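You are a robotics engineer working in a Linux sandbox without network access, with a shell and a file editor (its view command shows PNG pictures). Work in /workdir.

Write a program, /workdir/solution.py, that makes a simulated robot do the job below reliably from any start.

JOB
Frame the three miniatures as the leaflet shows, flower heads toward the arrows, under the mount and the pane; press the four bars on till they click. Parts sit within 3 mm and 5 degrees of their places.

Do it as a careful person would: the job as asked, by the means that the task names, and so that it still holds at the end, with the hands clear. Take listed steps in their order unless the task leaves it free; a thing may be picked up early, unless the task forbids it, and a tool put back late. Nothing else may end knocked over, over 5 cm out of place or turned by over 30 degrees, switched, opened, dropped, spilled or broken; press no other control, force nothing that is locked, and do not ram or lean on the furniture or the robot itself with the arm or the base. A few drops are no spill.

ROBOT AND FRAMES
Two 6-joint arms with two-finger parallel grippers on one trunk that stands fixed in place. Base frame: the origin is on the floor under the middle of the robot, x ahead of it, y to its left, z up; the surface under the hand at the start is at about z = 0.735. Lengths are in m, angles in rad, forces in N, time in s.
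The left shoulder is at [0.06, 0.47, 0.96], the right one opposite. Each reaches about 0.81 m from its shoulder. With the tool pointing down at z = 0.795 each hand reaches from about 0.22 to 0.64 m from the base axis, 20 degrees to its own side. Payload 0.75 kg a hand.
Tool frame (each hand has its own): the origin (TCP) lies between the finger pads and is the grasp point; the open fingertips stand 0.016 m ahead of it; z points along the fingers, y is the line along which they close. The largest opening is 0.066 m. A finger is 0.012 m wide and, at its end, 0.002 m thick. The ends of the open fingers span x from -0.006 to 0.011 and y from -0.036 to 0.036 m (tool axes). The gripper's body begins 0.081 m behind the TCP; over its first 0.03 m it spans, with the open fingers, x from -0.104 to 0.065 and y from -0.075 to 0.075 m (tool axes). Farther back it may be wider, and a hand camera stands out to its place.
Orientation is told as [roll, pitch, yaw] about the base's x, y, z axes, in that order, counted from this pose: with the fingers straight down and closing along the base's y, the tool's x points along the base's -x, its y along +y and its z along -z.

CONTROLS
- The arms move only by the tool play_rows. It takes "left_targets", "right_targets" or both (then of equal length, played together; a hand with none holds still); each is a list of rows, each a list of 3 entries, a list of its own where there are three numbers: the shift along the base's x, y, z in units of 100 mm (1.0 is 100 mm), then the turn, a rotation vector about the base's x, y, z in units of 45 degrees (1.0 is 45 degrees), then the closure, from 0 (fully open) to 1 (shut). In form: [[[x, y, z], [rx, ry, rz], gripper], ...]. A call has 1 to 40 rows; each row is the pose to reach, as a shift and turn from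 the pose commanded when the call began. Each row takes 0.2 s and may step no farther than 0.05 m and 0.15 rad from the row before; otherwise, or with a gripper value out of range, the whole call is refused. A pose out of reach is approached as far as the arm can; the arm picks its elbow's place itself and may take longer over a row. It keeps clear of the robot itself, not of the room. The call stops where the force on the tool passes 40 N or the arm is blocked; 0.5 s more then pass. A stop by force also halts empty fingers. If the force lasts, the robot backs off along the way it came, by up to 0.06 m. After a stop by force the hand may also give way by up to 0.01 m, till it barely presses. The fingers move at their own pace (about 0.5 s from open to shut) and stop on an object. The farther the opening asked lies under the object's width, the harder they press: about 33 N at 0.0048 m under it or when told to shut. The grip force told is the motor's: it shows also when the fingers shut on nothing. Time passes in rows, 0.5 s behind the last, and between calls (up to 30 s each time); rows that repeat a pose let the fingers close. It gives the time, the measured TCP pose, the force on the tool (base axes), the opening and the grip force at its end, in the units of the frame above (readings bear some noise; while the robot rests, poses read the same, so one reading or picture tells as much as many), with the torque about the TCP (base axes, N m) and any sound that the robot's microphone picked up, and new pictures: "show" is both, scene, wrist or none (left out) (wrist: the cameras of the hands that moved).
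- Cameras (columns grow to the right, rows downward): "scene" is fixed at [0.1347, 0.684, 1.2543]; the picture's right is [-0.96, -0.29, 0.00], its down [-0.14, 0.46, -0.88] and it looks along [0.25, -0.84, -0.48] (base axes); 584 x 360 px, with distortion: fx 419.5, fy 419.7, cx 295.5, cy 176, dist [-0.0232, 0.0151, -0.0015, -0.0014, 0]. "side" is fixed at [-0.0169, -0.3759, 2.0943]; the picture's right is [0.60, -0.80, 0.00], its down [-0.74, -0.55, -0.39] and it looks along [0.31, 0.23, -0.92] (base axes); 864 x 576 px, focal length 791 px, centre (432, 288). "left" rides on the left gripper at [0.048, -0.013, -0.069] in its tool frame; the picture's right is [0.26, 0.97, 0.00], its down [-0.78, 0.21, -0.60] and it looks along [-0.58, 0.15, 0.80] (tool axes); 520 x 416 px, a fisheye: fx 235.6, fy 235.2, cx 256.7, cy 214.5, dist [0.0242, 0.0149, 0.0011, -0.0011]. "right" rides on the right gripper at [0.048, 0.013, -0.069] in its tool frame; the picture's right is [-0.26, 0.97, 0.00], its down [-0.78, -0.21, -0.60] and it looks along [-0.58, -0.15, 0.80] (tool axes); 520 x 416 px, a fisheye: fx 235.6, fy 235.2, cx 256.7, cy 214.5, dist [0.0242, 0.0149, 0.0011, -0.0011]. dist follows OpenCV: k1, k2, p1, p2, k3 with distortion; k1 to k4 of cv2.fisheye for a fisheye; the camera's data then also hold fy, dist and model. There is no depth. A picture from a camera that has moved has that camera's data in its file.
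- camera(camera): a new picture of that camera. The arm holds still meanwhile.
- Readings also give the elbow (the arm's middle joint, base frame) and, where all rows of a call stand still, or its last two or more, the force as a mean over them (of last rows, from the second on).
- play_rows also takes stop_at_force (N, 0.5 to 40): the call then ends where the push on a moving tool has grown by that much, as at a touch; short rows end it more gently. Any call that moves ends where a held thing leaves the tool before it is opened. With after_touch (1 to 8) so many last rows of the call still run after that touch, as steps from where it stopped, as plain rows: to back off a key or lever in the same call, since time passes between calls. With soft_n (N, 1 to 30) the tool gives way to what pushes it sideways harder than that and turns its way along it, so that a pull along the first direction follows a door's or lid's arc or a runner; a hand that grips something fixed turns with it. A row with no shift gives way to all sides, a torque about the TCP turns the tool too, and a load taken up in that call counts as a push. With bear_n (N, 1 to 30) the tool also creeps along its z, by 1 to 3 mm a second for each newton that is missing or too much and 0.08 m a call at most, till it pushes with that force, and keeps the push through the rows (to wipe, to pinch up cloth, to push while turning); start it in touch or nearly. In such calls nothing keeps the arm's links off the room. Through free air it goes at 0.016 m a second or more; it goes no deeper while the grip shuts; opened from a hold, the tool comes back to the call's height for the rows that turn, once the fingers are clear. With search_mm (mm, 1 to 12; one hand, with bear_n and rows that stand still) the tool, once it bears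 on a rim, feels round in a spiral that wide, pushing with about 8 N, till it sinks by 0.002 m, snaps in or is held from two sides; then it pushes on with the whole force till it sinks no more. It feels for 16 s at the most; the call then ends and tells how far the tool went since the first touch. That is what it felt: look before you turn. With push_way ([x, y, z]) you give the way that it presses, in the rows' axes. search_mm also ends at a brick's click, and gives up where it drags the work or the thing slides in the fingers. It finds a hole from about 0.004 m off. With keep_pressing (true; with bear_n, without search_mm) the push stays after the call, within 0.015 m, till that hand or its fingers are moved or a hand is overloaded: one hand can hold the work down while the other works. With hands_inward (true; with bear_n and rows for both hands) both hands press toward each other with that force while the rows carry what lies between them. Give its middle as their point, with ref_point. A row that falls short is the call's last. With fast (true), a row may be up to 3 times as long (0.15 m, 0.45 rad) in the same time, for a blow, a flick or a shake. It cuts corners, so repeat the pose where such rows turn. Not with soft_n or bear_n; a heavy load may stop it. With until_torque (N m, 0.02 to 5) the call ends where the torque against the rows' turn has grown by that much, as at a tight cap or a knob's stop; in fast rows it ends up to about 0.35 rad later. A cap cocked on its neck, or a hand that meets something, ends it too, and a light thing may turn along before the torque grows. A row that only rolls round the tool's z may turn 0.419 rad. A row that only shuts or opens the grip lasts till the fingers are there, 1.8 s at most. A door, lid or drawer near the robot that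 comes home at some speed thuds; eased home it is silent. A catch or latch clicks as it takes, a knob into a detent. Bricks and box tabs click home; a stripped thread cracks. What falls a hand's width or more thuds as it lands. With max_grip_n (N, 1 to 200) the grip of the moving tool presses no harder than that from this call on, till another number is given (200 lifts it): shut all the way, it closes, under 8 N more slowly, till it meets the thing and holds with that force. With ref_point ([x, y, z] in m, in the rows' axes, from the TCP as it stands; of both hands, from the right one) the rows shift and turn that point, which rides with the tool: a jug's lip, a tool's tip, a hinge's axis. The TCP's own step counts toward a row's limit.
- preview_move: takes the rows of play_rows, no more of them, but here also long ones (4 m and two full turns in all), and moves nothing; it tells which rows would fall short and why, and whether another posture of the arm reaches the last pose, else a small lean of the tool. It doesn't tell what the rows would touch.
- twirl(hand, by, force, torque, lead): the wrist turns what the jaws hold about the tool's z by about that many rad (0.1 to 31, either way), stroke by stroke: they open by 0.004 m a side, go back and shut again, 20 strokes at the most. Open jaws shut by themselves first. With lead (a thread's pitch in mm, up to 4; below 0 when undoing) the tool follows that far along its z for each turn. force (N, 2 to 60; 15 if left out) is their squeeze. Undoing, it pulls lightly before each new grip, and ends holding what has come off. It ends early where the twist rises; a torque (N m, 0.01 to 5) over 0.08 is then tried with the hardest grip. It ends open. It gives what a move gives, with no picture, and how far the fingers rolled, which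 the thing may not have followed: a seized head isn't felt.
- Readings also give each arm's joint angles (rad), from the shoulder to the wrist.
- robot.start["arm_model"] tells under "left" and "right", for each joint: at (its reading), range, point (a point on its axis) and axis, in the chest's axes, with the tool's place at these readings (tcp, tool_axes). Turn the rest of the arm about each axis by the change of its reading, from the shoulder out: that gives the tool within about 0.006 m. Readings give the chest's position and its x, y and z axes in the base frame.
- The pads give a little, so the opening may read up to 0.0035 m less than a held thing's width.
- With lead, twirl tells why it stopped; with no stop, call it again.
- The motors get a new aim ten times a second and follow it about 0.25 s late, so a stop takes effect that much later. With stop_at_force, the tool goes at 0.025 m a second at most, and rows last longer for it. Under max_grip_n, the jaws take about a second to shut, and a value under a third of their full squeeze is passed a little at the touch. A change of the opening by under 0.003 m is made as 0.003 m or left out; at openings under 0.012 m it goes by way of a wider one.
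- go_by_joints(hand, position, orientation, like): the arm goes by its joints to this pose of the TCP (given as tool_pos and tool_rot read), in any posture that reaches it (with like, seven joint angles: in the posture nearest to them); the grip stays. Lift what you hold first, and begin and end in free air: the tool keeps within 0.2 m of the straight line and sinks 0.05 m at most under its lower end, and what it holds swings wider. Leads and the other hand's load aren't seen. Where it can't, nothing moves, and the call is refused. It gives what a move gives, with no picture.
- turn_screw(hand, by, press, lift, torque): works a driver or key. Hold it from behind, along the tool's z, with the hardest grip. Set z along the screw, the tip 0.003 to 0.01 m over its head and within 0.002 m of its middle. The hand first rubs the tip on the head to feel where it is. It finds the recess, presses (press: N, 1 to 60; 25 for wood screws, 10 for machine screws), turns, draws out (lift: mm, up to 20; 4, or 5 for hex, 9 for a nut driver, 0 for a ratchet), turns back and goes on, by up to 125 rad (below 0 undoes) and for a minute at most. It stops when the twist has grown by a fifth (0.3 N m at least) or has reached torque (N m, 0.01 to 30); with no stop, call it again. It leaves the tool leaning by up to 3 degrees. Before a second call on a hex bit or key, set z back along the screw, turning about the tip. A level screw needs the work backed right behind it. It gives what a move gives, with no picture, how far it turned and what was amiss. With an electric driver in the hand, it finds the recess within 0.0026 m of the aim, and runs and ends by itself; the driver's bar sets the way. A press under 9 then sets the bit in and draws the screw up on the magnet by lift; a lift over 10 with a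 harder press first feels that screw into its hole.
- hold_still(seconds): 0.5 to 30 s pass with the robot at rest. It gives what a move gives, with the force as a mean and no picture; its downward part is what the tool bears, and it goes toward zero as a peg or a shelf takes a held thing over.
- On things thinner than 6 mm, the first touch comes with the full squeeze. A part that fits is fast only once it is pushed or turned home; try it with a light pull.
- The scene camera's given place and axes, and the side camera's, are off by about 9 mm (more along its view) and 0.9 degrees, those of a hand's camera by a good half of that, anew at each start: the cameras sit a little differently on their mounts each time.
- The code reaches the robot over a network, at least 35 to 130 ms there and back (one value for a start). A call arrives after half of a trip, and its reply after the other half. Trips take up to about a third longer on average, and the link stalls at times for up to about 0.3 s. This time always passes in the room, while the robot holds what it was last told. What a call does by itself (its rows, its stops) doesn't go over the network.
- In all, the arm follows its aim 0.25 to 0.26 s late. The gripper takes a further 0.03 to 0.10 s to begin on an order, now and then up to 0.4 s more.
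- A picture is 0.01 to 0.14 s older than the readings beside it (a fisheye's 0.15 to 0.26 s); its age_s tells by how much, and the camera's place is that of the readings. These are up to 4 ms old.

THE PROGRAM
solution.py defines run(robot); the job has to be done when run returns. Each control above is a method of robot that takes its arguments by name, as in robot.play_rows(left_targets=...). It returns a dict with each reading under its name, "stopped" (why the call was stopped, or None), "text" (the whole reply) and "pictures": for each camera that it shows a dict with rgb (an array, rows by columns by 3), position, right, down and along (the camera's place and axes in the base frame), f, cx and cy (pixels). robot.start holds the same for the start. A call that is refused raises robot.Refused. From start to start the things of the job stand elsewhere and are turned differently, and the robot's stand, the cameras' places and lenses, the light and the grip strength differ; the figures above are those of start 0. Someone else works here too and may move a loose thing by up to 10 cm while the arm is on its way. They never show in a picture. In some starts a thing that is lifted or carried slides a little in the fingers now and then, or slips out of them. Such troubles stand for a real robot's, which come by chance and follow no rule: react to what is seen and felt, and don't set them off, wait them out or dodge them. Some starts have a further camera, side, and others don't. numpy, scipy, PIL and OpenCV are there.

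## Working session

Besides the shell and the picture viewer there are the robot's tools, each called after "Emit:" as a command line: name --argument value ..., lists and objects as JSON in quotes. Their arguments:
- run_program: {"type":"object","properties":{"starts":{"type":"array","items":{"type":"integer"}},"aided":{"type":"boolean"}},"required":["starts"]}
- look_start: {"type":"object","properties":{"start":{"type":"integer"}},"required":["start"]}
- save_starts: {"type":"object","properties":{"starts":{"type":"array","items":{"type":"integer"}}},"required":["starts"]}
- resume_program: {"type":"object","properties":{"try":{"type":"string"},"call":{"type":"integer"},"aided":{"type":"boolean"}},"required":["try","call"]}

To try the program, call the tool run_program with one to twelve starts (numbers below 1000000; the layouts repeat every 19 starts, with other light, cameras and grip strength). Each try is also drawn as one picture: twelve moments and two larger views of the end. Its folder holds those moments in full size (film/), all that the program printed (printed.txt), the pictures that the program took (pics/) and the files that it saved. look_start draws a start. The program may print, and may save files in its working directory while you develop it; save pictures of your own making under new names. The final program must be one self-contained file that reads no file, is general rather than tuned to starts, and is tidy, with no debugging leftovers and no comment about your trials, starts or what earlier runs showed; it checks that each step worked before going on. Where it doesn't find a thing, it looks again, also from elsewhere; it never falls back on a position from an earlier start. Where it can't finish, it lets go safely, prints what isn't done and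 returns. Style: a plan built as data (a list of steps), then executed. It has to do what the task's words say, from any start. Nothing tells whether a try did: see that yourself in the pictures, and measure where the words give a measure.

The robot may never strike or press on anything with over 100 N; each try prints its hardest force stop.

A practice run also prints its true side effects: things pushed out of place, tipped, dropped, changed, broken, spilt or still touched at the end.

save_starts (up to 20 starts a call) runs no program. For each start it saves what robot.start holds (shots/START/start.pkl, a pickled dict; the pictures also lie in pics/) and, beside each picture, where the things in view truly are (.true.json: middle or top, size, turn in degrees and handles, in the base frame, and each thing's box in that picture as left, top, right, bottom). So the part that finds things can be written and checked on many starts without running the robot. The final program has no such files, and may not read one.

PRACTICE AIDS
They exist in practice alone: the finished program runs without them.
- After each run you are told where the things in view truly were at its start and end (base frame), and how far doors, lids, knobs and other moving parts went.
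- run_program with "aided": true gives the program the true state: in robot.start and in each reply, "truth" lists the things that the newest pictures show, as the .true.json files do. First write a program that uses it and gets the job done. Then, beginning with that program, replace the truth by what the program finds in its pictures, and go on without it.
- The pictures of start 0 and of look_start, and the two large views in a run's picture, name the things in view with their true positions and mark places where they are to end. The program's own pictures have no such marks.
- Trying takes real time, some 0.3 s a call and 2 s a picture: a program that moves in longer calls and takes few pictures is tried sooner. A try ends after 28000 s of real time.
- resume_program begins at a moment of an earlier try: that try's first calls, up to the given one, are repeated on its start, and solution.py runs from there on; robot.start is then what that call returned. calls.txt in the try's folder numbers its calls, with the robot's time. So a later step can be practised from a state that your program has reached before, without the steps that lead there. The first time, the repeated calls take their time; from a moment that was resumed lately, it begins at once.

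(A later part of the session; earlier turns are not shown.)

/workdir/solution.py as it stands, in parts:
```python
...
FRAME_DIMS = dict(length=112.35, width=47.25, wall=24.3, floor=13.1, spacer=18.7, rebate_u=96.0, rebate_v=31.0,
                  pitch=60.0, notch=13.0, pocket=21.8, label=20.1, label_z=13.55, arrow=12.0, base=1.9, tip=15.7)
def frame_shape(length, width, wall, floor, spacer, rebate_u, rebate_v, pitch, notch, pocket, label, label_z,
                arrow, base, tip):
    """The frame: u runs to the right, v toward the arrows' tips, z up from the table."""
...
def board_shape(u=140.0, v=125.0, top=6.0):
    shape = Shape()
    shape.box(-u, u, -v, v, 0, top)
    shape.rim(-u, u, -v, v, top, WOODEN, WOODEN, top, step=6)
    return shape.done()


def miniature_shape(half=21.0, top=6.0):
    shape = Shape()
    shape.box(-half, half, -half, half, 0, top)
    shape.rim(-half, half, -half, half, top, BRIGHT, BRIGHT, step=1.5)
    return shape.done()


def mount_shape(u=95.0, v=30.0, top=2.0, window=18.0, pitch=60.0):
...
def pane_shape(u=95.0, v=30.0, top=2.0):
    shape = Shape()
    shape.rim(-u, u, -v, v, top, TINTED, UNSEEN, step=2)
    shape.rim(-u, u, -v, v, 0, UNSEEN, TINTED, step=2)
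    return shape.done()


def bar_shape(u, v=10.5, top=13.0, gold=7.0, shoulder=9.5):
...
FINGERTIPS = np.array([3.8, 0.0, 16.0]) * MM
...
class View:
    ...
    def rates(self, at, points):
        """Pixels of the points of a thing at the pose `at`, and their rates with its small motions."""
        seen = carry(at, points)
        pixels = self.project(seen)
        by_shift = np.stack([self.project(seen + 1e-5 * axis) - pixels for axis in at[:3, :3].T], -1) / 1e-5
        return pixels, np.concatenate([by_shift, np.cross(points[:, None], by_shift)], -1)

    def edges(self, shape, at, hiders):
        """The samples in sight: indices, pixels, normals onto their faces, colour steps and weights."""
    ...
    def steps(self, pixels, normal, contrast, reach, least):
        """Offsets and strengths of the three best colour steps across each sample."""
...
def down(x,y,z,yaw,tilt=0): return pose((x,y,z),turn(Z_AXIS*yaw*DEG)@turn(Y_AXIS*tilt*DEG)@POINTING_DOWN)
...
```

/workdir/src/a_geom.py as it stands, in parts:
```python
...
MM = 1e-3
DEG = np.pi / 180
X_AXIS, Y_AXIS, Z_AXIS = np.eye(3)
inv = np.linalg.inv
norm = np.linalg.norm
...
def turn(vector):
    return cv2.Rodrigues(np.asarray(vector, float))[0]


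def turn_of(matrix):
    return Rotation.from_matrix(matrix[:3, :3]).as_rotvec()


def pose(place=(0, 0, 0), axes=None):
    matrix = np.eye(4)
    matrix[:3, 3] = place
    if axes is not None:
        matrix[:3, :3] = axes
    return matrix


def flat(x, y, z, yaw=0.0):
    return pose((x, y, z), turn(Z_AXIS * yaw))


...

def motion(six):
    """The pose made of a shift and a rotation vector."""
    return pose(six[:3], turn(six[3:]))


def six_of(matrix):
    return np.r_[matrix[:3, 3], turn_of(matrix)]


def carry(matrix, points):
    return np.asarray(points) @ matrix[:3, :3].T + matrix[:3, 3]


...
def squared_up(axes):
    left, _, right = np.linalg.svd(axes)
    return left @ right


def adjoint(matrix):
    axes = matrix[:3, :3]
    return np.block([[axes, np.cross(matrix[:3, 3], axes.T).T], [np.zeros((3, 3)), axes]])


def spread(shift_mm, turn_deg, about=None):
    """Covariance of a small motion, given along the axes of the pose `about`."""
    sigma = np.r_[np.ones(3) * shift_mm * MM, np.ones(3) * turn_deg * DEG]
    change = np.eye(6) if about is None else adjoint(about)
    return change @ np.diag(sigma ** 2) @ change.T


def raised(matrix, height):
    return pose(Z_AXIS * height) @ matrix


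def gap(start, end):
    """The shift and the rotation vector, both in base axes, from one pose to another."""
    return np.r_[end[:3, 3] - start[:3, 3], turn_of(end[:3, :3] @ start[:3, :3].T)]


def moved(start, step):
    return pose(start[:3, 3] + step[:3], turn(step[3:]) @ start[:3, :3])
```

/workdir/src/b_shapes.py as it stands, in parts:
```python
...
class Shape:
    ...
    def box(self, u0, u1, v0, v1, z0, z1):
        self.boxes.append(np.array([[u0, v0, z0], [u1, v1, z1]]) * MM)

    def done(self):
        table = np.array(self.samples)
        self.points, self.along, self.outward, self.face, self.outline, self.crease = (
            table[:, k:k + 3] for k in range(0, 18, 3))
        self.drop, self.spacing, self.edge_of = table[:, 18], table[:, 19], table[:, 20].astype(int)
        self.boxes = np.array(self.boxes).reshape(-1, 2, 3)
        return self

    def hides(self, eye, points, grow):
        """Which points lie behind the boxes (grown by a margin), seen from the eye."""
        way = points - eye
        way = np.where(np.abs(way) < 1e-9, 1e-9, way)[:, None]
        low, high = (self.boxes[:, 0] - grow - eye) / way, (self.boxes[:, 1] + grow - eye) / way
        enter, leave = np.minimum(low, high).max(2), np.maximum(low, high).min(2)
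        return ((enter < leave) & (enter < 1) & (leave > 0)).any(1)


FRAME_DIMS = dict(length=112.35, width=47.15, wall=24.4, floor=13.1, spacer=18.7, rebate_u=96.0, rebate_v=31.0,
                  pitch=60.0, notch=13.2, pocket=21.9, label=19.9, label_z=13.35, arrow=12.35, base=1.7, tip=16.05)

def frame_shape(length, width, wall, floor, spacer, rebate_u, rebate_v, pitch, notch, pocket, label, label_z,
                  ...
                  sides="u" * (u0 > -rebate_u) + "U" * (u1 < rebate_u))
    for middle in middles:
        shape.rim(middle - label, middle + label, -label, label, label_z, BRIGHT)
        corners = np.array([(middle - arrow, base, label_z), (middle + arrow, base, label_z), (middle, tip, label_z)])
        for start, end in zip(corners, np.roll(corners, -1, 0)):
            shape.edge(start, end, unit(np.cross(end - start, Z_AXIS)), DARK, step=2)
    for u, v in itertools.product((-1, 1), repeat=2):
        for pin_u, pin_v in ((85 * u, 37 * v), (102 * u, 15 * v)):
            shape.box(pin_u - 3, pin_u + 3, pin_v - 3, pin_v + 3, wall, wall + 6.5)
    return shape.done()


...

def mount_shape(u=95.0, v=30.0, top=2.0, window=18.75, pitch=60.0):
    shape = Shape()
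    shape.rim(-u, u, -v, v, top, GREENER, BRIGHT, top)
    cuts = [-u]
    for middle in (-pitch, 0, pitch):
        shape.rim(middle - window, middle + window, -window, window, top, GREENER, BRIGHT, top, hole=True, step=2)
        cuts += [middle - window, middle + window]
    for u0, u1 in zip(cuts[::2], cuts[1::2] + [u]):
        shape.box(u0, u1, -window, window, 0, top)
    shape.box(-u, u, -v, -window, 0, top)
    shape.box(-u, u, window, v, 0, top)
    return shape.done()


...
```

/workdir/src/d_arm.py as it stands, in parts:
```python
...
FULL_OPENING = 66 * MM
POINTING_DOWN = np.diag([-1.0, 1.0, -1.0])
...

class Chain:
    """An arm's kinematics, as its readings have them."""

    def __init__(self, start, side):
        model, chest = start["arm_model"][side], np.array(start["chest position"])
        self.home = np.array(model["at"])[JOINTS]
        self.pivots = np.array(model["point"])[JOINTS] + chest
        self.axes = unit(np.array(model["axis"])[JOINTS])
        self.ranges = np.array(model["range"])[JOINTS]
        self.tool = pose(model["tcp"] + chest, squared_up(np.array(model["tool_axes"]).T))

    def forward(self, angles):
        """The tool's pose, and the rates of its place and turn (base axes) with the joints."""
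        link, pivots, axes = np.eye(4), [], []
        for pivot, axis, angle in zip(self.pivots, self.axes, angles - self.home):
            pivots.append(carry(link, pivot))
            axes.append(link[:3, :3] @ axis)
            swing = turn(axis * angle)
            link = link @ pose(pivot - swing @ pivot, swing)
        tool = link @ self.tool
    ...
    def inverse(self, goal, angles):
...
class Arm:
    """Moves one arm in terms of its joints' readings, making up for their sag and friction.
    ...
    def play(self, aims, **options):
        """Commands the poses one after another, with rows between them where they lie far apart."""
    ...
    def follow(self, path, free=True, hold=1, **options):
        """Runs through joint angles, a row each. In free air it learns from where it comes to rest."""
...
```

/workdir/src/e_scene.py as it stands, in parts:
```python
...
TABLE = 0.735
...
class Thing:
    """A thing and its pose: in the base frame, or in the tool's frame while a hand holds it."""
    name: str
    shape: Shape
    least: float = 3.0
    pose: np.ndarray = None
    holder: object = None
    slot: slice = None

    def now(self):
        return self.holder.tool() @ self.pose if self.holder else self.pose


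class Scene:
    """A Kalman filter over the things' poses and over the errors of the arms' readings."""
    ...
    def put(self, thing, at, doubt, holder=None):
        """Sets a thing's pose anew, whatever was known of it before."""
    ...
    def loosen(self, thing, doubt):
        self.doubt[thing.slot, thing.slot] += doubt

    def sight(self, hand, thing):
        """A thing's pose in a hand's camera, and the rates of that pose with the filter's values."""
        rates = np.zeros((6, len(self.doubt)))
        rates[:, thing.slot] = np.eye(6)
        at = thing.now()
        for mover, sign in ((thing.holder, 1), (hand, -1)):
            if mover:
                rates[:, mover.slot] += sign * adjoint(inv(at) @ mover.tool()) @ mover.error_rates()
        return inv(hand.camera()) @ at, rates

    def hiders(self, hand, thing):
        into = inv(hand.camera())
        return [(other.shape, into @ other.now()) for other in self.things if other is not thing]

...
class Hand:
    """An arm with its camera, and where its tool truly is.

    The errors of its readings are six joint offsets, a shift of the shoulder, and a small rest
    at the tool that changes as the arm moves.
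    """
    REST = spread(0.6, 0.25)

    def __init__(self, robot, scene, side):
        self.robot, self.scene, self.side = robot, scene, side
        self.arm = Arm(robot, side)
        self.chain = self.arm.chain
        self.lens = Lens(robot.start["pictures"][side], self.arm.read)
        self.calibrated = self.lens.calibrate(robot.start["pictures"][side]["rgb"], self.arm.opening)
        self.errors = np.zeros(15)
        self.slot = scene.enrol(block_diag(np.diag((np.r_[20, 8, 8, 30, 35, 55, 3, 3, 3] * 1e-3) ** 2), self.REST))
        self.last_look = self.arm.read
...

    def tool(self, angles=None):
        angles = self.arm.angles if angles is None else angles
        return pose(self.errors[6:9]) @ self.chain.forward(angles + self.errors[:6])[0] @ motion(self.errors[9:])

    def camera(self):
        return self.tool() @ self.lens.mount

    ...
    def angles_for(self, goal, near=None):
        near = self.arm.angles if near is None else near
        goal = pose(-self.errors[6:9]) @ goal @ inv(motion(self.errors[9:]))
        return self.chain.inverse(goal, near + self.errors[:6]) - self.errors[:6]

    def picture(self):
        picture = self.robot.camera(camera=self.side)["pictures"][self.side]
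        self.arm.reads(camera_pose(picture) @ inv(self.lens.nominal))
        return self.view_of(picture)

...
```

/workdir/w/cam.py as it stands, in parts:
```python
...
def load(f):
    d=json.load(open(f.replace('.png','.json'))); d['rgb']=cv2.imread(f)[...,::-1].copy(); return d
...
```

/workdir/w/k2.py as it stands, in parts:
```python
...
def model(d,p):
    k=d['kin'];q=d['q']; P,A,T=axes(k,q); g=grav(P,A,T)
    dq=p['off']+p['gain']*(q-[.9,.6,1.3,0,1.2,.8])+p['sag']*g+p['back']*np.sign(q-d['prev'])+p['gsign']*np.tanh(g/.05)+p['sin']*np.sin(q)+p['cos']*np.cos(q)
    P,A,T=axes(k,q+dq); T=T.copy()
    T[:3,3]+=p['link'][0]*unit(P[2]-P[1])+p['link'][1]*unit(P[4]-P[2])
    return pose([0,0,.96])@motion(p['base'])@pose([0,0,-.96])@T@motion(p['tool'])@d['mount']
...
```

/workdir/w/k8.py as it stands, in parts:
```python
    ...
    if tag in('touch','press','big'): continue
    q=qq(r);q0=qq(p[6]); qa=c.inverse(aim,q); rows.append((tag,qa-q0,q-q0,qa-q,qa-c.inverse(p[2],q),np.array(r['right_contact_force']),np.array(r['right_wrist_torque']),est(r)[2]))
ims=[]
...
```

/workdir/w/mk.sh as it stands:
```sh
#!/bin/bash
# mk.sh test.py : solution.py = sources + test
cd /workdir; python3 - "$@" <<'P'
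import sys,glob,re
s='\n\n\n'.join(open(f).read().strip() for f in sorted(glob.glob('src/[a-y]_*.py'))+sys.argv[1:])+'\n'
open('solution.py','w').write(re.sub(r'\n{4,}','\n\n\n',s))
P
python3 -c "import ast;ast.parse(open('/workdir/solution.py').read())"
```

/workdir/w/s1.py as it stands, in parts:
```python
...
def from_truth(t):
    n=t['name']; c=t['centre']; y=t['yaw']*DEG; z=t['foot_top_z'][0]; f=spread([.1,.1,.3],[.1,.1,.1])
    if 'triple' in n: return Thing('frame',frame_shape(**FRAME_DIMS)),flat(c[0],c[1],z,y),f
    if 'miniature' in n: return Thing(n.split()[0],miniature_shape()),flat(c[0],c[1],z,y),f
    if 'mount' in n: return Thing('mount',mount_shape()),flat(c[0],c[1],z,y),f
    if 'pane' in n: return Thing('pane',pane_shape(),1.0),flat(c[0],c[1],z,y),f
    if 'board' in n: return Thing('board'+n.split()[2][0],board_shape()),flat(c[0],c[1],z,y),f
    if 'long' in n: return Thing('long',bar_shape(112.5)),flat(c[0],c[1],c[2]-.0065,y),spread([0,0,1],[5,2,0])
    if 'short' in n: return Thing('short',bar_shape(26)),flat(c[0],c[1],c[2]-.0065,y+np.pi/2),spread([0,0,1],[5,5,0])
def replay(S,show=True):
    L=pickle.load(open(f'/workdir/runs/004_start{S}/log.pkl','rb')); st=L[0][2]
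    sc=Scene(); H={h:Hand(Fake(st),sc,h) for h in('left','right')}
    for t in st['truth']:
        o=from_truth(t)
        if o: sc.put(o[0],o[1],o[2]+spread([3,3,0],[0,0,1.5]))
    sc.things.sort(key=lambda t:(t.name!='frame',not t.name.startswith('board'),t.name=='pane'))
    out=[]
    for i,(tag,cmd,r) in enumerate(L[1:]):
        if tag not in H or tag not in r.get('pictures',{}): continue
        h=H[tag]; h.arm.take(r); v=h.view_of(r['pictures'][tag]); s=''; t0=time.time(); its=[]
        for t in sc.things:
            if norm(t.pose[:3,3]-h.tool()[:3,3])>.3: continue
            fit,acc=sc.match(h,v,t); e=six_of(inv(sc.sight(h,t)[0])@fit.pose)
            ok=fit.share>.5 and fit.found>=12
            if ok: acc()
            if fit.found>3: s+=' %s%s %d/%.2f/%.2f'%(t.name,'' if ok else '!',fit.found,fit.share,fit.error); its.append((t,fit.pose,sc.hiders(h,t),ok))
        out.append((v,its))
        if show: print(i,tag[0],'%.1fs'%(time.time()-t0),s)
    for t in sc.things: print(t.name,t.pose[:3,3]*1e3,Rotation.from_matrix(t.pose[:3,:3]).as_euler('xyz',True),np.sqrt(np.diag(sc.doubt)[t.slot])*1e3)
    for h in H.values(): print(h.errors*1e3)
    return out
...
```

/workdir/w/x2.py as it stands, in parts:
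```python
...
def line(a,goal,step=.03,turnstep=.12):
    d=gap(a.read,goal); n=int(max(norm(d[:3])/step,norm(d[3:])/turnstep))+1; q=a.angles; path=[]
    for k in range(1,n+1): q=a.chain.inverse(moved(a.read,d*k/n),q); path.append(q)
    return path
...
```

```bash
cd /workdir; python3 - <<'E'
p='/workdir/src/b_shapes.py'; s=open(p).read()
s=s.replace("window=18.75","window=19.0").replace("wall=24.4, floor=13.1, spacer=18.7","wall=25.0, floor=13.8, spacer=19.4").replace("label_z=13.35","label_z=14.0")
s=s.replace("shape.box(pin_u - 3, pin_u + 3, pin_v - 3, pin_v + 3, wall, wall + 6.5)","shape.box(pin_u - 3, pin_u + 3, pin_v - 3, pin_v + 3, wall, wall + 6)")
s=s.replace('''    def hides(self''','''    def distance(self, points):
        """How far each point lies outside the boxes."""
        beyond = np.maximum(self.boxes[:, 0] - points[:, None], points[:, None] - self.boxes[:, 1])
        return (norm(np.maximum(beyond, 0), axis=2) + np.minimum(beyond.max(2), 0)).min(1, initial=1.0)

    def hides(self''')
s=s.replace('''        self.boxes = np.array(self.boxes).reshape(-1, 2, 3)
''','''        self.boxes = np.array(self.boxes).reshape(-1, 2, 3)
        self.size = np.abs(self.points).max(0)
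        self.corners = self.size * np.array(list(itertools.product((-1, 1), (-1, 1), (0,))))
''')
s+='''

def gripper_points(opening):
    """Points on the fingers, then points on the camera, the gripper's body and the wrist (tool's frame)."""
    fingers = [(x, side * (opening / MM / 2 + y), 16 - up)
               for up in (0, 3, 6, 9, 12, 16, 22, 30, 40, 52) for side in (-1, 1)
               for x in np.linspace(-1.3 - 0.36 * up, 8.9 + 0.18 * up, 3) for y in (0.1 * up, 2 + 0.46 * up)]
    body = [*itertools.product((30, 68), (-33, 0, 33), (-55, -81)),
            *itertools.product((-104, -50, 0, 65), (-75, -25, 25, 75), (-81,)),
            *itertools.product((-104, 65), (-75, 75), (-130,)), *itertools.product((-50, 50), (-50, 50), (-230,))]
    return np.array(fingers) * MM, np.array(body) * MM
'''
open(p,'w').write(s)
E
cat > src/f_move.py <<'E'
# ---------------------------------------------------------------- paths

LONGEST_REACH = 0.588


def leaning_down(yaw, lean=0.0):
    """The tool's axes with the fingers down, turned about the vertical and leant about the closing line."""
    return turn(Z_AXIS * yaw) @ turn(Y_AXIS * lean) @ POINTING_DOWN


def heading(tool):
    return np.arctan2(-tool[0, 1], tool[1, 1])


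def wrapped(angle):
    return (angle + np.pi) % (2 * np.pi) - np.pi


def straight_path(hand, goal, step=0.03):
    start, path = hand.tool(), [hand.arm.angles]
    way = gap(start, goal)
    count = max(2, int(max(norm(way[:3]) / step, norm(way[3:]) / 0.12)) + 1)
    for k in range(1, count + 1):
        path.append(hand.angles_for(moved(start, way * k / count), path[-1]))
    return path[1:]


def arching_path(hand, start, goal, angles):
    """Joint angles along an arc round the shoulder, with the hand turning the way its wrist allows."""
    ends = []
    for tool in (start, goal):
        wrist = hand.chain.wrist(tool) - hand.chain.shoulder
        ends.append(np.array([np.hypot(*wrist[:2]), np.arctan2(wrist[1], wrist[0]), wrist[2], heading(tool)]))
    leans = [turn(-Z_AXIS * heading(tool)) @ tool[:3, :3] for tool in (start, goal)]
    lean = turn_of(leans[1] @ leans[0].T)
    way = ends[1] - ends[0]
    spin = wrapped(way[3])
    for way[3] in (spin, spin - np.sign(spin) * 2 * np.pi):
        count = int(max(norm(way[:3] * [1, 0.6, 1]) / 0.04, np.hypot(way[3], norm(lean)) / 0.13)) + 2
        path = [angles]
        for share in np.arange(1, count + 1) / count:
            radius, bearing, height, yaw = ends[0] + share * way
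            axes = turn(Z_AXIS * yaw) @ turn(lean * share) @ leans[0]
            wrist = hand.chain.shoulder + [radius * np.cos(bearing), radius * np.sin(bearing), height]
            path.append(hand.angles_for(pose(wrist + hand.chain.hand_length * axes[:, 2], axes), path[-1]))
        if all(hand.chain.room(step) > 0 for step in path[1:]):
            return path[1:]
    return None
E
python3 - <<'E'
p='/workdir/src/d_arm.py'; s=open(p).read()
s=s.replace('''squared_up(np.array(model["tool_axes"]).T))
''','''squared_up(np.array(model["tool_axes"]).T))
        self.shoulder, self.hand_length = self.pivots[1], norm(self.pivots[4] - self.tool[:3, 3])

    def wrist(self, tool):
        return tool[:3, 3] - self.hand_length * tool[:3, 2]

    def room(self, angles):
        """How far the joints stand from their nearest stop."""
        return np.minimum(angles - self.ranges[:, 0], self.ranges[:, 1] - angles).min()
''')
open(p,'w').write(s)
E
python3 - <<'E'
import sys; sys.path.insert(0,'/workdir/w')
exec(open('/workdir/w/dev.py').read())
st=pickle.load(open('/workdir/shots/0/start.pkl','rb'))
for h in('left','right'):
    c=Chain(st,h); print(c.pivots*1e3,c.hand_length,norm(c.pivots[2]-c.pivots[1]),norm(c.pivots[4]-c.pivots[2]))
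    s=1 if h=='left' else -1
    for r in (.2,.3,.4,.5,.55,.57,.58,.59,.595,.6):
        g=pose((.06+r,.47*s,.76),leaning_down(0)); q=c.inverse(g,np.array([0,.5,1.2,0,1.3,0])); print(r,q,norm(gap(c.forward(q)[0],g)))
    for b,y,l in ((.5,0,0),(.5,.3,0),(-.5,0,0),(0,0,.3),(0,1.57,.3)):
        g=pose((.06+.45*np.cos(b),.47*s+.45*np.sin(b),.76),leaning_down(y,l)); print(b,y,l,c.inverse(g,np.array([0,.5,1.2,0,1.3,0])))
E
```

```text
[[  60.1  469.8  912.2]
 [  60.1  469.8  960.2]
 [ 139.3  327.3 1219. ]
 [ 234.9  155.4 1254.8]
 [ 282.7   69.4 1272.7]
 [ 282.    70.6 1168. ]] 0.19971572296642043 0.30586979255885993 0.29993275913110923
0.2 [-0.    0.17  2.66 -0.    0.31 -0.  ] 6.305972235113555e-11
0.3 [-0.    0.34  2.3  -0.    0.5  -0.  ] 3.604479346498901e-11
0.4 [-0.    0.54  1.9  -0.    0.71 -0.  ] 7.446049575172597e-11
0.5 [-0.    0.78  1.4  -0.    0.96 -0.  ] 2.368998306398892e-13
0.55 [-0.    0.95  1.06 -0.    1.13 -0.  ] 2.0087033034956447e-12
0.57 [-0.    1.03  0.89 -0.    1.22 -0.  ] 2.653441388330054e-11
0.58 [-0.    1.09  0.78 -0.    1.27 -0.  ] 1.7472410364213916e-10
0.59 [-0.    1.15  0.65 -0.    1.34 -0.  ] 1.0414505072226798e-12
0.595 [-0.    1.19  0.57 -0.    1.38 -0.  ] 1.308710795129805e-11
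0.6 [-0.    1.24  0.47 -0.    1.43 -0.  ] 5.314907466725791e-10
0.5 0 0 [-0.5   0.65  1.66 -0.    0.83 -0.5 ]
0.5 0.3 0 [-0.5   0.65  1.66 -0.    0.83 -0.2 ]
-0.5 0 0 [0.5  0.65 1.66 0.   0.83 0.5 ]
0 0 0.3 [-0.    0.83  1.34 -0.    1.27 -0.  ]
0 1.57 0.3 [-0.13  0.68  1.64  0.39  0.9   1.18]
[[  60.1 -470.2  912.1]
 [  60.1 -470.2  960.2]
 [ 136.2 -405.1 1249.2]
 [ 286.  -277.2 1214.6]
 [ 360.9 -213.2 1197.3]
 [ 360.1 -214.  1092.6]] 0.1997112665825341 0.30585980448565 0.3000155162654092
0.2 [0.   0.17 2.66 0.   0.31 0.  ] 6.280992452206706e-11
0.3 [ 0.    0.34  2.3   0.    0.5  -0.  ] 3.6027397154425244e-11
0.4 [ 0.    0.54  1.9   0.    0.71 -0.  ] 7.45235344675335e-11
0.5 [ 0.    0.78  1.4  -0.    0.96 -0.  ] 2.368175285777199e-13
0.55 [ 0.    0.95  1.06 -0.    1.13 -0.  ] 2.0006810907183862e-12
0.57 [ 0.    1.03  0.89 -0.    1.22 -0.  ] 2.635375018644793e-11
0.58 [ 0.    1.09  0.78 -0.    1.27 -0.  ] 1.7299280739935894e-10
0.59 [ 0.    1.15  0.65 -0.    1.34 -0.  ] 1.0215645607341507e-12
0.595 [ 0.    1.19  0.58 -0.    1.38 -0.  ] 1.2730974305086575e-11
0.6 [ 0.    1.24  0.47 -0.    1.43 -0.  ] 5.090580863101373e-10
0.5 0 0 [0.5  0.65 1.66 0.   0.83 0.5 ]
0.5 0.3 0 [0.5  0.65 1.66 0.   0.83 0.2 ]
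-0.5 0 0 [-0.5   0.65  1.66 -0.    0.83 -0.5 ]
0 0 0.3 [ 0.    0.83  1.34  0.    1.27 -0.  ]
0 1.57 0.3 [ 0.13  0.68  1.64 -0.39  0.9  -1.19]
```

```bash
cd /workdir
python3 - <<'E'
p='/workdir/src/e_scene.py'; s=open(p).read()
s=s.replace('''    """A thing and its pose: in the base frame, or in the tool's frame while a hand holds it."""''','''    """A thing and its pose: in the base frame, or in the frame of the hand or thing that holds it."""''')
s=s.replace('''        return self.holder.tool() @ self.pose if self.holder else self.pose
''','''        return self.holder.now() @ self.pose if self.holder else self.pose

    def error_rates(self):
        return np.eye(6)
''')
s=s.replace('''        rates[:, thing.slot] = np.eye(6)
        at = thing.now()
        for mover, sign in ((thing.holder, 1), (hand, -1)):
            if mover:
                rates[:, mover.slot] += sign * adjoint(inv(at) @ mover.tool()) @ mover.error_rates()
''','''        at = thing.now()
        for body, sign in ((thing, 1), (hand, -1)):
            while body:
                rates[:, body.slot] += sign * adjoint(inv(at) @ body.now()) @ body.error_rates()
                body = body.holder
''')
s=s.replace('''    def tool(self, angles=None):
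        angles = self.arm.angles if angles is None else angles
        return pose(self.errors[6:9]) @ self.chain.forward(angles + self.errors[:6])[0] @ motion(self.errors[9:])
''','''    def now(self):
        tool = self.chain.forward(self.arm.angles + self.errors[:6])[0]
        return pose(self.errors[6:9]) @ tool @ motion(self.errors[9:])
''').replace("self.tool() @ self.lens","self.now() @ self.lens").replace("    REST = spread(0.6, 0.25)\n","    REST = spread(0.6, 0.25)\n    holder = None\n")
s=s.replace('''    def picture(self):''','''    def can_take(self, goal):
        """Whether the tool can stand at this pose with its joints clear of their stops."""
        angles = self.angles_for(goal, self.chain.posture(goal))
        tool = pose(self.errors[6:9]) @ self.chain.forward(angles + self.errors[:6])[0]
        return norm(gap(tool, goal)[:3]) < 5 * MM and self.chain.room(angles) > 0.02 and angles[4] > 0.25

    def picture(self):''')
open(p,'w').write(s)
p='/workdir/src/f_move.py'; s=open(p).read()
s=s.replace("hand.tool()","hand.now()")
a=s.index('LONGEST'); b=s.index('def straight_path'); s=s[:a]+s[b:]
open(p,'w').write(s)
p='/workdir/src/d_arm.py'; s=open(p).read()
s=s.replace('''class Chain:''','''def leaning_down(yaw, lean=0.0):
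    """The tool's axes with the fingers down, turned about the vertical and leant about the closing line."""
    return turn(Z_AXIS * yaw) @ turn(Y_AXIS * lean) @ POINTING_DOWN


def heading(tool):
    return np.arctan2(-tool[0, 1], tool[1, 1])


class Chain:''')
s=s.replace('''    def room(self''','''    def posture(self, tool):
        """Rough joint angles for a tool that points about down."""
        x, y, _ = self.wrist(tool) - self.shoulder
        bearing, way = np.arctan2(y, x), np.sign(self.axes[0, 2])
        return np.array([way * bearing, 0.75, 1.45, 0, 0.95, way * wrapped(bearing - heading(tool))])

    def room(self''')
open(p,'w').write(s)
p='/workdir/src/a_geom.py'; s=open(p).read()
s=s.replace('''def motion(six)''','''def wrapped(angle):
    return (angle + np.pi) % (2 * np.pi) - np.pi


def motion(six)''')
open(p,'w').write(s)
E
sed -i 's/h\.tool()/h.now()/' w/s1.py
cat > src/g_plan.py <<'E'
# ---------------------------------------------------------------- choosing hands and grips

LONGEST_REACH = 0.587
LEANS = np.arange(-20, 36, 5) * DEG
HALF_TURN = flat(0, 0, 0, np.pi)


@dataclass(eq=False)
class Part(Thing):
    """A thing that goes into the frame. The jaws close along its v axis."""
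    seat: np.ndarray = None
    rim: float = 0.0
    tips: float = 0.0
    offsets: tuple = (0.0,)
    reversible: bool = True

    @property
    def width(self):
        return 2 * self.shape.size[1]

    @property
    def opening(self):
        return min(self.width + 12 * MM, FULL_OPENING)

    def seats(self):
        return [self.seat, self.seat @ HALF_TURN][:1 + self.reversible]

    def grips(self):
        """The tool's poses in the part's frame, each with a measure of how awkward it is."""
        for offset, yaw, lean in itertools.product(self.offsets, (0, np.pi), LEANS):
            axes = leaning_down(yaw, lean)
            tips = [offset, 0, self.tips + 5 * MM * abs(np.sin(lean))]
            awkward = (offset / 0.06) ** 2 + (lean / (20 * DEG if lean > 0 else 10 * DEG)) ** 2
            yield awkward, pose(tips - axes @ FINGERTIPS, axes)


@dataclass
class Leg:
    """One carry of a part: by which hand, in which grip, and to which pose on which thing."""
    cost: float = np.inf
    hand: Hand = None
    grip: np.ndarray = None
    support: Thing = None
    place: np.ndarray = None

    def target(self):
        return self.support.now() @ self.place


def strain(hand, tool):
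    reach = norm(hand.chain.wrist(tool) - hand.chain.shoulder)
    return np.inf if reach > LONGEST_REACH else (max(0, reach - 0.52) / 0.03) ** 2


def clearance(points, things):
    gaps = [thing.shape.distance(carry(inv(thing.now()), points)).min() for thing in things]
    return min(gaps + [points[:, 2].min() - TABLE])


def hindrance(tool, opening, things):
    """A cost for how near the gripper comes to the things; endless where it would touch."""
    fingers, body = (carry(tool, points) for points in gripper_points(opening))
    by_fingers, by_body = clearance(fingers + 2 * MM * Z_AXIS, things), clearance(body, things)
    if by_fingers < 0.8 * MM or by_body < 8 * MM:
        return np.inf
    return (max(0, 3 * MM - by_fingers) / MM) ** 2 + (max(0, 20 * MM - by_body) / (6 * MM)) ** 2


def best_leg(scene, part, source, support, places, bound=np.inf):
    """The easiest way for one hand to carry a part from a pose to one of some places."""
    others = [thing for thing in scene.things if thing is not part]
    options, grips = [], list(part.grips())
    for hand, place in itertools.product(scene.hands, places):
        target = support.now() @ place
        for awkward, grip in grips:
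            tools = (source @ grip, target @ grip)
            options.append((awkward + sum(strain(hand, tool) for tool in tools), hand, grip, place, tools))
    best = Leg(bound)
    for cost, hand, grip, place, tools in sorted(options, key=lambda option: option[0]):
        if cost >= best.cost:
            break
        cost += sum(hindrance(tool, part.opening, others) for tool in tools)
        if cost < best.cost and all(hand.can_take(tool) for tool in tools):
            best = Leg(cost, hand, grip, support, place)
    return best if best.hand else Leg()
E
cat > src/h_job.py <<'E'
# ---------------------------------------------------------------- skills

CRUISE = TABLE + 0.085


class Trouble(Exception):
    """A step did not go as meant; it may be tried again."""


def misfit(part, target):
    """How far a part's lower corners lie from a target's: the most sideways, the least and the most in height."""
    offsets = carry(inv(target) @ part.now(), part.shape.corners) - part.shape.corners
    return np.abs(offsets[:, :2]).max(), offsets[:, 2].min(), offsets[:, 2].max()


class Worker:
    """Looks, moves, picks, lays and presses."""

    def __init__(self, robot):
        self.scene = Scene()
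        self.left, self.right = (Hand(robot, self.scene, side) for side in ("left", "right"))

    def look(self, hand):
        """Takes a picture and fits the things near the hand to it. Gives those that were found."""
        view, found = hand.picture(), []
        for thing in self.scene.things:
            if len(thing.shape.points) and norm(thing.now()[:3, 3] - hand.now()[:3, 3]) < 0.3:
                fit, accept = self.scene.match(hand, view, thing)
                if fit.share > 0.55 and fit.found >= 10:
                    accept()
                    found.append(thing)
        return found

    def steer(self, hand, goal, free=True):
        if not hand.arm.follow(straight_path(hand, goal), free):
            raise Trouble(f"the {hand.side} hand was stopped: {hand.arm.reply['stopped']}")

    def travel(self, hand, goal):
        """Goes up, over and down to a pose."""
        start = hand.now()
        over = [raised(tool, max(0, CRUISE + 0.016 - tool[2, 3])) for tool in (start, goal)]
        path = straight_path(hand, over[0], 0.02) if over[0][2, 3] > start[2, 3] else [hand.arm.angles]
        arch = arching_path(hand, *over, path[-1])
        if arch is None:
            raise Trouble(f"the {hand.side} hand has no way to its goal")
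        path += arch + [hand.angles_for(goal, arch[-1])]
        if not hand.arm.follow(path):
            raise Trouble(f"the {hand.side} hand was stopped: {hand.arm.reply['stopped']}")

    def park(self, hand):
        goal = pose((0.3, np.sign(hand.chain.shoulder[1]) * 0.52, 0.92), leaning_down(0))
        if norm(gap(hand.now(), goal)[:3]) > 0.05:
            self.travel(hand, goal)

    def jaws(self, hand, opening):
        hand.arm.closure = 1 - opening / FULL_OPENING
        hand.arm.play([hand.arm.aim])

    def settle(self, hand, goal, sideways, upward, tries=6):
        """Steers the tool until it is within tolerances of a goal that follows what is seen."""
        for _ in range(tries):
            off = gap(hand.now(), goal())
            if norm(off[:2]) < sideways and abs(off[2]) < upward and norm(off[3:]) < 0.6 * DEG:
                return True
            self.steer(hand, goal())
        return False

    def pick(self, part, leg):
        hand = leg.hand

        def over(height):
            return lambda: raised(part.now() @ leg.grip, height)

        top = part.shape.size[2] - part.tips
        self.park(self.left if hand is self.right else self.right)
        hand.arm.closure = 1 - part.opening / FULL_OPENING
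        self.travel(hand, over(0.06)())
        self.look(hand)
        self.steer(hand, over(top + 0.014)())
        self.look(hand)
        self.settle(hand, over(top + 0.004), 1.0 * MM, 1.5 * MM)
        self.look(hand)
        self.settle(hand, over(0), 1.2 * MM, 0.7 * MM)
        self.look(hand)
        self.jaws(hand, 0)
        if abs(hand.arm.opening - part.width + 1.5 * MM) > 3.5 * MM:
            raise Trouble(f"the jaws did not close on the {part.name}")
        held = inv(hand.now()) @ part.now()
        across = held[:3, 1] * np.sign(held[1, 1])
        held = pose(axes=turn(np.cross(across, Y_AXIS))) @ held
        held[1, 3] = 0
        self.scene.put(part, held, spread([0.8, 0.3, 0.8], [0.7, 1.0, 0.5]), hand)
        self.look(hand)
        self.steer(hand, raised(hand.now(), 0.03))
        self.scene.loosen(part, spread([0.3, 0.1, 0.3], [0.3, 0.7, 0.2]))
        self.look(hand)

    def lay(self, part, leg, rim):
        hand = leg.hand

        def over(height):
            return lambda: raised(leg.target(), height) @ inv(part.pose)

        self.travel(hand, over(rim + 0.04)())
        self.look(hand)
        self.steer(hand, over(rim + 0.013)())
        self.look(hand)
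        for _ in range(5):
            self.settle(hand, over(rim + 0.004), 0.7 * MM, 1.2 * MM)
            self.look(hand)
            for _ in range(7):
                aside, lowest, highest = misfit(part, leg.target())
                if highest < 1.2 * MM:
                    break
                self.steer(hand, over(max(lowest - 3 * MM, -1 * MM))(), free=lowest > rim + 3 * MM)
                self.scene.loosen(part, spread([0.2, 0.1, 0.2], [0.3, 0.5, 0.1]))
                self.scene.loosen(leg.support, spread([0.2, 0.2, 0], [0, 0, 0.1]))
                self.look(hand)
            if misfit(part, leg.target())[2] < 2 * MM:
                break
        self.release(part, leg)

    def release(self, part, leg):
        hand = leg.hand
        self.jaws(hand, min(part.opening, part.width + 8 * MM))
        self.scene.put(part, inv(leg.support.now()) @ part.now(), spread([0.7, 0.7, 1], [1, 1, 1]), leg.support)
        self.steer(hand, raised(hand.now(), 0.03))
        self.look(hand)
E
cat > w/dbg.py <<'E'
import pickle,time
np.set_printoptions(suppress=True,precision=1,linewidth=220)
def draw(v,items,s=2,gamma=.7):
    im=cv2.resize((255*(v.rgb[...,::-1].clip(0,255)/255)**gamma).astype(np.uint8),None,fx=s,fy=s,interpolation=cv2.INTER_CUBIC)
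    for sh,at,hid in items:
        idx,px,n,c,w=v.edges(sh,at,hid)
        if not len(idx): continue
        o,st=v.steps(px,n,c,2,1.0); ok=((np.abs(o)<.7)&(st>0)).any(1)
        for p,k in zip(px,ok): cv2.circle(im,tuple(np.rint(((p+.5)*s-.5)*16).astype(int)),14,(0,255,0) if k else (0,0,255),-1,cv2.LINE_AA,4)
    return im
DBG=dict(n=0,fits=[],view=None,log=[],leg=None,part=None)
_match=Scene.match
def match(self,hand,view,thing,*a,**k):
    fit,acc=_match(self,hand,view,thing,*a,**k); rec=[thing,fit,self.hiders(hand,thing),False,six_of(inv(self.sight(hand,thing)[0])@fit.pose)]; DBG['view']=view
    DBG['fits'].append(rec)
    def accept(): rec[3]=True; acc()
    return fit,accept
Scene.match=match
_look=Worker.look
def look(self,hand,*a,**k):
    DBG['fits']=[]; DBG['view']=None; r=_look(self,hand,*a,**k); DBG['n']+=1; n=DBG['n']
    s=' '.join('%s%s:%d/%.2f%s'%(t.name.replace(' ','')[:6],'' if ok else '!',f.found,f.share,'' if max(norm(e[:3])*1e3,norm(e[3:])/DEG)<1 else '(%.1fmm,%.1fd)'%(norm(e[:3])*1e3,norm(e[3:])/DEG)) for t,f,h,ok,e in DBG['fits'] if f.found>2)
    print(' L%d t=%.0f %s'%(n,hand.arm.reply['t'],s))
    p,leg=DBG['part'],DBG['leg']
    if p is not None and leg is not None and leg.hand:
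        if p.holder is hand: e=six_of(inv(leg.grip)@inv(p.pose)); print('     held',e[:3]*1e3,e[3:]/DEG,end='')
        elif DBG.get('phase')=='pick': e=gap(p.now()@leg.grip,hand.now()); print('     tool',e[:3]*1e3,e[3:]/DEG)
        if DBG.get('phase')!='pick' or p.holder is hand: e=six_of(inv(leg.target())@p.now()); print('     part',e[:3]*1e3,e[3:]/DEG,'F',np.array(hand.arm.reply[hand.side+'_contact_force']),'w %.1f'%(hand.arm.opening*1e3))
    if DBG['view'] is not None: cv2.imwrite('L%03d.jpg'%n,draw(DBG['view'],[(t.shape,f.pose,h) for t,f,h,ok,e in DBG['fits']]))
    return r
Worker.look=look
def wrap(name):
    f=getattr(Worker,name)
    def g(self,part,leg,*a,**k):
        DBG.update(part=part,leg=leg,phase=name); print('==',name,part.name,leg.hand.side,'cost %.1f'%leg.cost,'grip',leg.grip[:3,3]*1e3,'lean %.0f'%(np.arcsin(leg.grip[2,0])/DEG),'on',leg.support.name); return f(self,part,leg,*a,**k)
    setattr(Worker,name,g)
for nm in('pick','lay','release'): wrap(nm)
_take=Arm.take
def take(self,reply):
    _take(self,reply)
    for l in reply['text'].split('\n'):
        if any(w in l for w in('click','thud','sound','heard','stopped','short','crack')): print('   >>',l[:200])
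Arm.take=take
def things_from_truth(w,truth):
    rng=np.random.default_rng(0); o={}
    fd=FRAME_DIMS; longs=[flat(0,s*.037,.025) for s in(1,-1)]; shorts=[flat(s*.102,0,.025,np.pi/2) for s in(1,-1)]
    notches=tuple(m+d*MM for m in(-.06,0,.06) for d in(-6,-3,0,3,6))
    for t in sorted(truth,key=lambda t:('triple' not in t['name'],'board' not in t['name'],'pane' in t['name'])):
        n=t['name']; c=np.array(t['centre']); y=t['yaw']*DEG; z=t['foot_top_z'][0]; f=spread(.1,.1)+spread([0,0,.3],0)
        if 'triple' in n: th=Thing('frame',frame_shape(**fd))
        elif 'board' in n: th=Thing('board'+n.split()[2][0],board_shape())
        elif 'miniature' in n: k=n.split()[0]; th=Part(k,miniature_shape(),seat=flat(dict(pink=-.06,purple=0,yellow=.06)[k],0,.0138),rim=.0056,tips=.0012,offsets=tuple(np.arange(-6,7,2)*MM),reversible=False)
        elif 'mount' in n: th=Part('mount',mount_shape(),seat=flat(0,0,.0198),rim=.0052,tips=-.003,offsets=notches)
        elif 'pane' in n: th=Part('pane',pane_shape(),1.0,seat=flat(0,0,.0218),rim=.0032,tips=-.003,offsets=notches)
        elif 'long' in n: th=Part('long%d'%len(longs),bar_shape(112.4),seat=longs.pop(0),rim=.006,tips=.003,offsets=tuple(np.arange(-60,61,20)*MM)); z=c[2]-.0065; f=spread([0,0,1],[5,2,0])
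        elif 'short' in n: th=Part('short%d'%len(shorts),bar_shape(26),seat=shorts.pop(0),rim=.006,tips=.003,offsets=(-.004,0,.004)); z=c[2]-.0065; f=spread([0,0,1],[5,5,0]); y+=np.pi/2
        else: continue
        w.scene.put(th,flat(c[0],c[1],z,y),f+spread([3,3,0],[0,0,1.5])); o[th.name]=th
    return o
E
cat > w/x3.py <<'E'
def run(robot):
    w=Worker(robot); T=things_from_truth(w,robot.start['truth']); fr=T['frame']
    for h,yaw in((w.left,-90),(w.right,90)):
        w.park(w.left if h is w.right else w.right)
        s=np.sign(h.chain.shoulder[1]); c=fr.pose[:3,3]
        for dx,dy,z,y in((-.05,.15,.93,0),(0,.1,.87,yaw)):
            w.travel(h,pose((c[0]+dx,c[1]+dy*s,z),leaning_down(y*DEG))); w.look(h)
    for n in('pink','purple','yellow','mount','pane','long2','short2'):
        p=T[n]; leg=best_leg(w.scene,p,p.now(),fr,p.seats())
        if not leg.hand: print('no leg',n); continue
        try: w.pick(p,leg); w.lay(p,leg,p.rim)
        except Trouble as e: print('TROUBLE',e); break
E
w/mk.sh w/dbg.py w/x3.py; python3 - <<'E'
import pickle,time
exec(open('/workdir/solution.py').read())
class R: pass
R.start=pickle.load(open('/workdir/runs/004_start1/log.pkl','rb'))[0][2]
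w=Worker(R); T=things_from_truth(w,R.start['truth'])
for n,p in T.items():
    if isinstance(p,Part):
        t0=time.time(); leg=best_leg(w.scene,p,p.now(),T['frame'],p.seats()); print(n,time.time()-t0,leg.cost,leg.hand and (leg.hand.side,leg.grip[:3,3]*1e3,np.arcsin(leg.grip[2,0])/DEG))
        if leg.hand: print(len(arching_path(leg.hand,leg.hand.now(),raised(p.now()@leg.grip,.06),leg.hand.arm.angles)))
E
```

```text
pink 0.023661375045776367 0.2513917635656341 ('left', array([-6.5,  0. , 17.2]), np.float64(10.0))
15
purple 0.034200191497802734 1.5865150445314962 ('left', array([-7. ,  0. , 16.6]), np.float64(20.0))
15
yellow 0.058112144470214844 4.694379267202949 ('left', array([-7.3,  0. , 15.7]), np.float64(29.999999999999996))
15
mount 0.03886246681213379 1.1668300747707625 ('left', array([-63.5,   0. ,  13. ]), np.float64(10.0))
15
long2 0.01695561408996582 0.8267280296294187 ('right', array([-46.5,   0. ,  19. ]), np.float64(10.0))
14
long1 0.0193634033203125 0.0625 ('right', array([ 5.2,  0. , 19. ]), np.float64(5.0))
14
short2 0.012167930603027344 0.0 ('right', array([ 3.8,  0. , 19. ]), np.float64(0.0))
23
short1 0.013382911682128906 5.511575010219581 ('left', array([-16.3,   0. ,  16.8]), np.float64(35.0))
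33
pane 0.03857731819152832 1.1669936834581516 ('left', array([-63.5,   0. ,  13. ]), np.float64(10.0))
15
```

Emit:
run_program --starts '[1]' --aided true

```text
start 1: the program ran to its end; ended at 436 s after 454 calls; force stops 0; side effects: none; picture: runs/007_start1/film.png
truly, at the start (base frame, m): triple picture frame middle [0.404, -0.03, 0.751], turned -85.0 degrees; pink cosmos miniature middle [0.327, 0.173, 0.749], turned -83.0 degrees; purple agapanthus miniature middle [0.308, 0.331, 0.749], turned -83.0 degrees; yellow daisy miniature middle [0.318, 0.252, 0.749], turned -83.0 degrees; green window mount middle [0.402, 0.262, 0.75], turned -83.0 degrees; clear pane middle [0.491, 0.272, 0.75], turned -83.0 degrees; long frame bar middle [0.496, -0.154, 0.746], turned 89.0 degrees; long frame bar middle [0.4, -0.317, 0.747], turned -96.0 degrees; short frame bar middle [0.293, -0.298, 0.747], turned 72.0 degrees; short frame bar middle [0.277, -0.182, 0.747], turned -142.0 degrees; board for frame bars middle [0.375, -0.314, 0.738], turned -96.0 degrees; board for pictures middle [0.402, 0.262, 0.742], turned -83.0 degrees; leaflet middle [0.622, -0.035, 0.882], turned -90.0 degrees
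truly, at the end (base frame, m): triple picture frame middle [0.407, -0.03, 0.751], turned -85.0 degrees; pink cosmos miniature middle [0.402, 0.03, 0.752], turned -85.0 degrees; purple agapanthus miniature middle [0.408, -0.03, 0.752], turned -85.0 degrees; yellow daisy miniature middle [0.412, -0.091, 0.752], turned -85.0 degrees; green window mount middle [0.406, -0.031, 0.756], turned -85.0 degrees; clear pane middle [0.406, -0.033, 0.76], turned -85.0 degrees; long frame bar middle [0.444, -0.027, 0.768], turned 95.0 degrees; long frame bar middle [0.4, -0.317, 0.747], turned -96.0 degrees; short frame bar middle [0.415, -0.132, 0.768], turned -85.0 degrees; short frame bar middle [0.277, -0.181, 0.747], turned -142.0 degrees; board for frame bars middle [0.375, -0.314, 0.738], turned -96.0 degrees; leaflet middle [0.622, -0.035, 0.882], turned -90.0 degrees; board for pictures middle [0.402, 0.262, 0.742], turned -83.0 degrees
4  8.9] w 20.2
 L172 t=418 frame!:31/0.46 boardf:27/1.00 mount:110/0.68 long2:71/0.67 long1:97/0.87 short2:68/0.71 pane!:8/0.16
     held [ 1.1 -0.1  1.4] [-0.5  1.1 -0.1]     part [0.7 0.9 1.8] [ 0.  -0.2  0. ] F [-8.6 -6.2  9.1] w 20.2
 L173 t=419 frame:38/0.56 boardf:27/1.00 mount:110/0.69 long2:72/0.68 long1:100/0.90 short2:67/0.70 pane!:9/0.17
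     held [ 1.1 -0.1  1.4] [-0.5  1.2 -0.1]     part [0.8 1.  1.9] [ 0.  -0.4  0.1] F [-4.8 -3.9 10.1] w 20.2
 L174 t=423 frame:42/0.58 boardf:29/1.00 mount!:67/0.45 long2:80/0.68 long1:113/0.94 short2:64/0.67 pane!:6/0.12
     held [ 1.1 -0.1  1.4] [-0.6  1.2 -0.1]     part [ 0.3 -0.6  9. ] [-0.2  0.3 -0.1] F [ 7.6  7.2 -6.3] w 20.2
 L175 t=424 frame:42/0.61 boardf:28/1.00 mount:94/0.60 long2:71/0.67 long1:110/0.94 short2:69/0.72 pane!:8/0.14
     held [ 1.1 -0.1  1.4] [-0.6  1.3 -0.1]     part [-0.6 -0.2  4.6] [ 0.1  0.1 -0. ] F [2.4 1.7 5.2] w 20.2
 L176 t=426 frame:40/0.61 boardf:26/0.97 mount:104/0.65 long2:67/0.64 long1:106/0.93 short2:68/0.71 pane!:10/0.19
     held [ 1.1 -0.1  1.4] [-0.6  1.4 -0.1]     part [0.6 0.3 2. ] [ 0.  -0.2 -0. ] F [-7.  -7.3  6.5] w 20.2
 L177 t=427 frame:44/0.65 boardf:27/1.00 mount:101/0.63 long2:68/0.63 long1:100/0.90 short2:63/0.71 pane!:16/0.30
     held [ 1.1 -0.1  1.3] [-0.7  1.5 -0.2]     part [1.1 0.5 1.5] [ 0.4 -0.4 -0. ] F [-6.8 -5.7 12. ] w 20.2
 L178 t=429 frame:42/0.62 boardf:27/1.00 mount:108/0.67 long2:72/0.68 long1:100/0.90 short2:67/0.76 pane!:11/0.20
     held [ 1.1 -0.1  1.3] [-0.8  1.6 -0.2]     part [1.1 0.6 1.7] [ 0.2 -0.5 -0. ] F [-6.3 -6.   6.6] w 20.2
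 L179 t=430 frame:45/0.66 boardf:27/1.00 mount:110/0.69 long2:70/0.66 long1:98/0.88 short2:64/0.77 pane!:8/0.15
     held [ 1.1 -0.1  1.3] [-0.9  1.6 -0.2]     part [1.1 0.6 1.6] [ 0.1 -0.5 -0. ] F [-5.6 -6.1  6.7] w 20.2
 L180 t=431 frame:45/0.66 boardf:27/1.00 mount:106/0.67 long2:71/0.66 long1:99/0.89 short2:69/0.83 pane!:10/0.18
     held [ 1.1 -0.1  1.3] [-1.1  1.7 -0.2]     part [1.1 0.5 1.7] [ 0.1 -0.3 -0. ] F [-3.8 -2.6  8.6] w 20.2
 L181 t=433 frame:45/0.66 boardf:27/1.00 mount:108/0.67 long2:70/0.66 long1:103/0.93 short2:69/0.83 pane!:13/0.24
     held [ 1.2 -0.1  1.2] [-1.3  1.8 -0.2]     part [1.2 0.4 1.4] [-0.  -0.4  0. ] F [4.7 4.8 8.8] w 20.2
== release short2 right cost 0.0 grip [ 3.8  0.  19. ] lean 0 on frame
 L182 t=436 frame!:43/0.47 boardf:43/1.00 mount:108/0.64 long2:171/0.82 long1:137/1.00 short2:99/0.94 pane!:6/0.09
     part [0.5 0.1 1. ] [ 0.3 -0.6  0.2] F [ 2.3  1.1 -8.6] w 28.3
```

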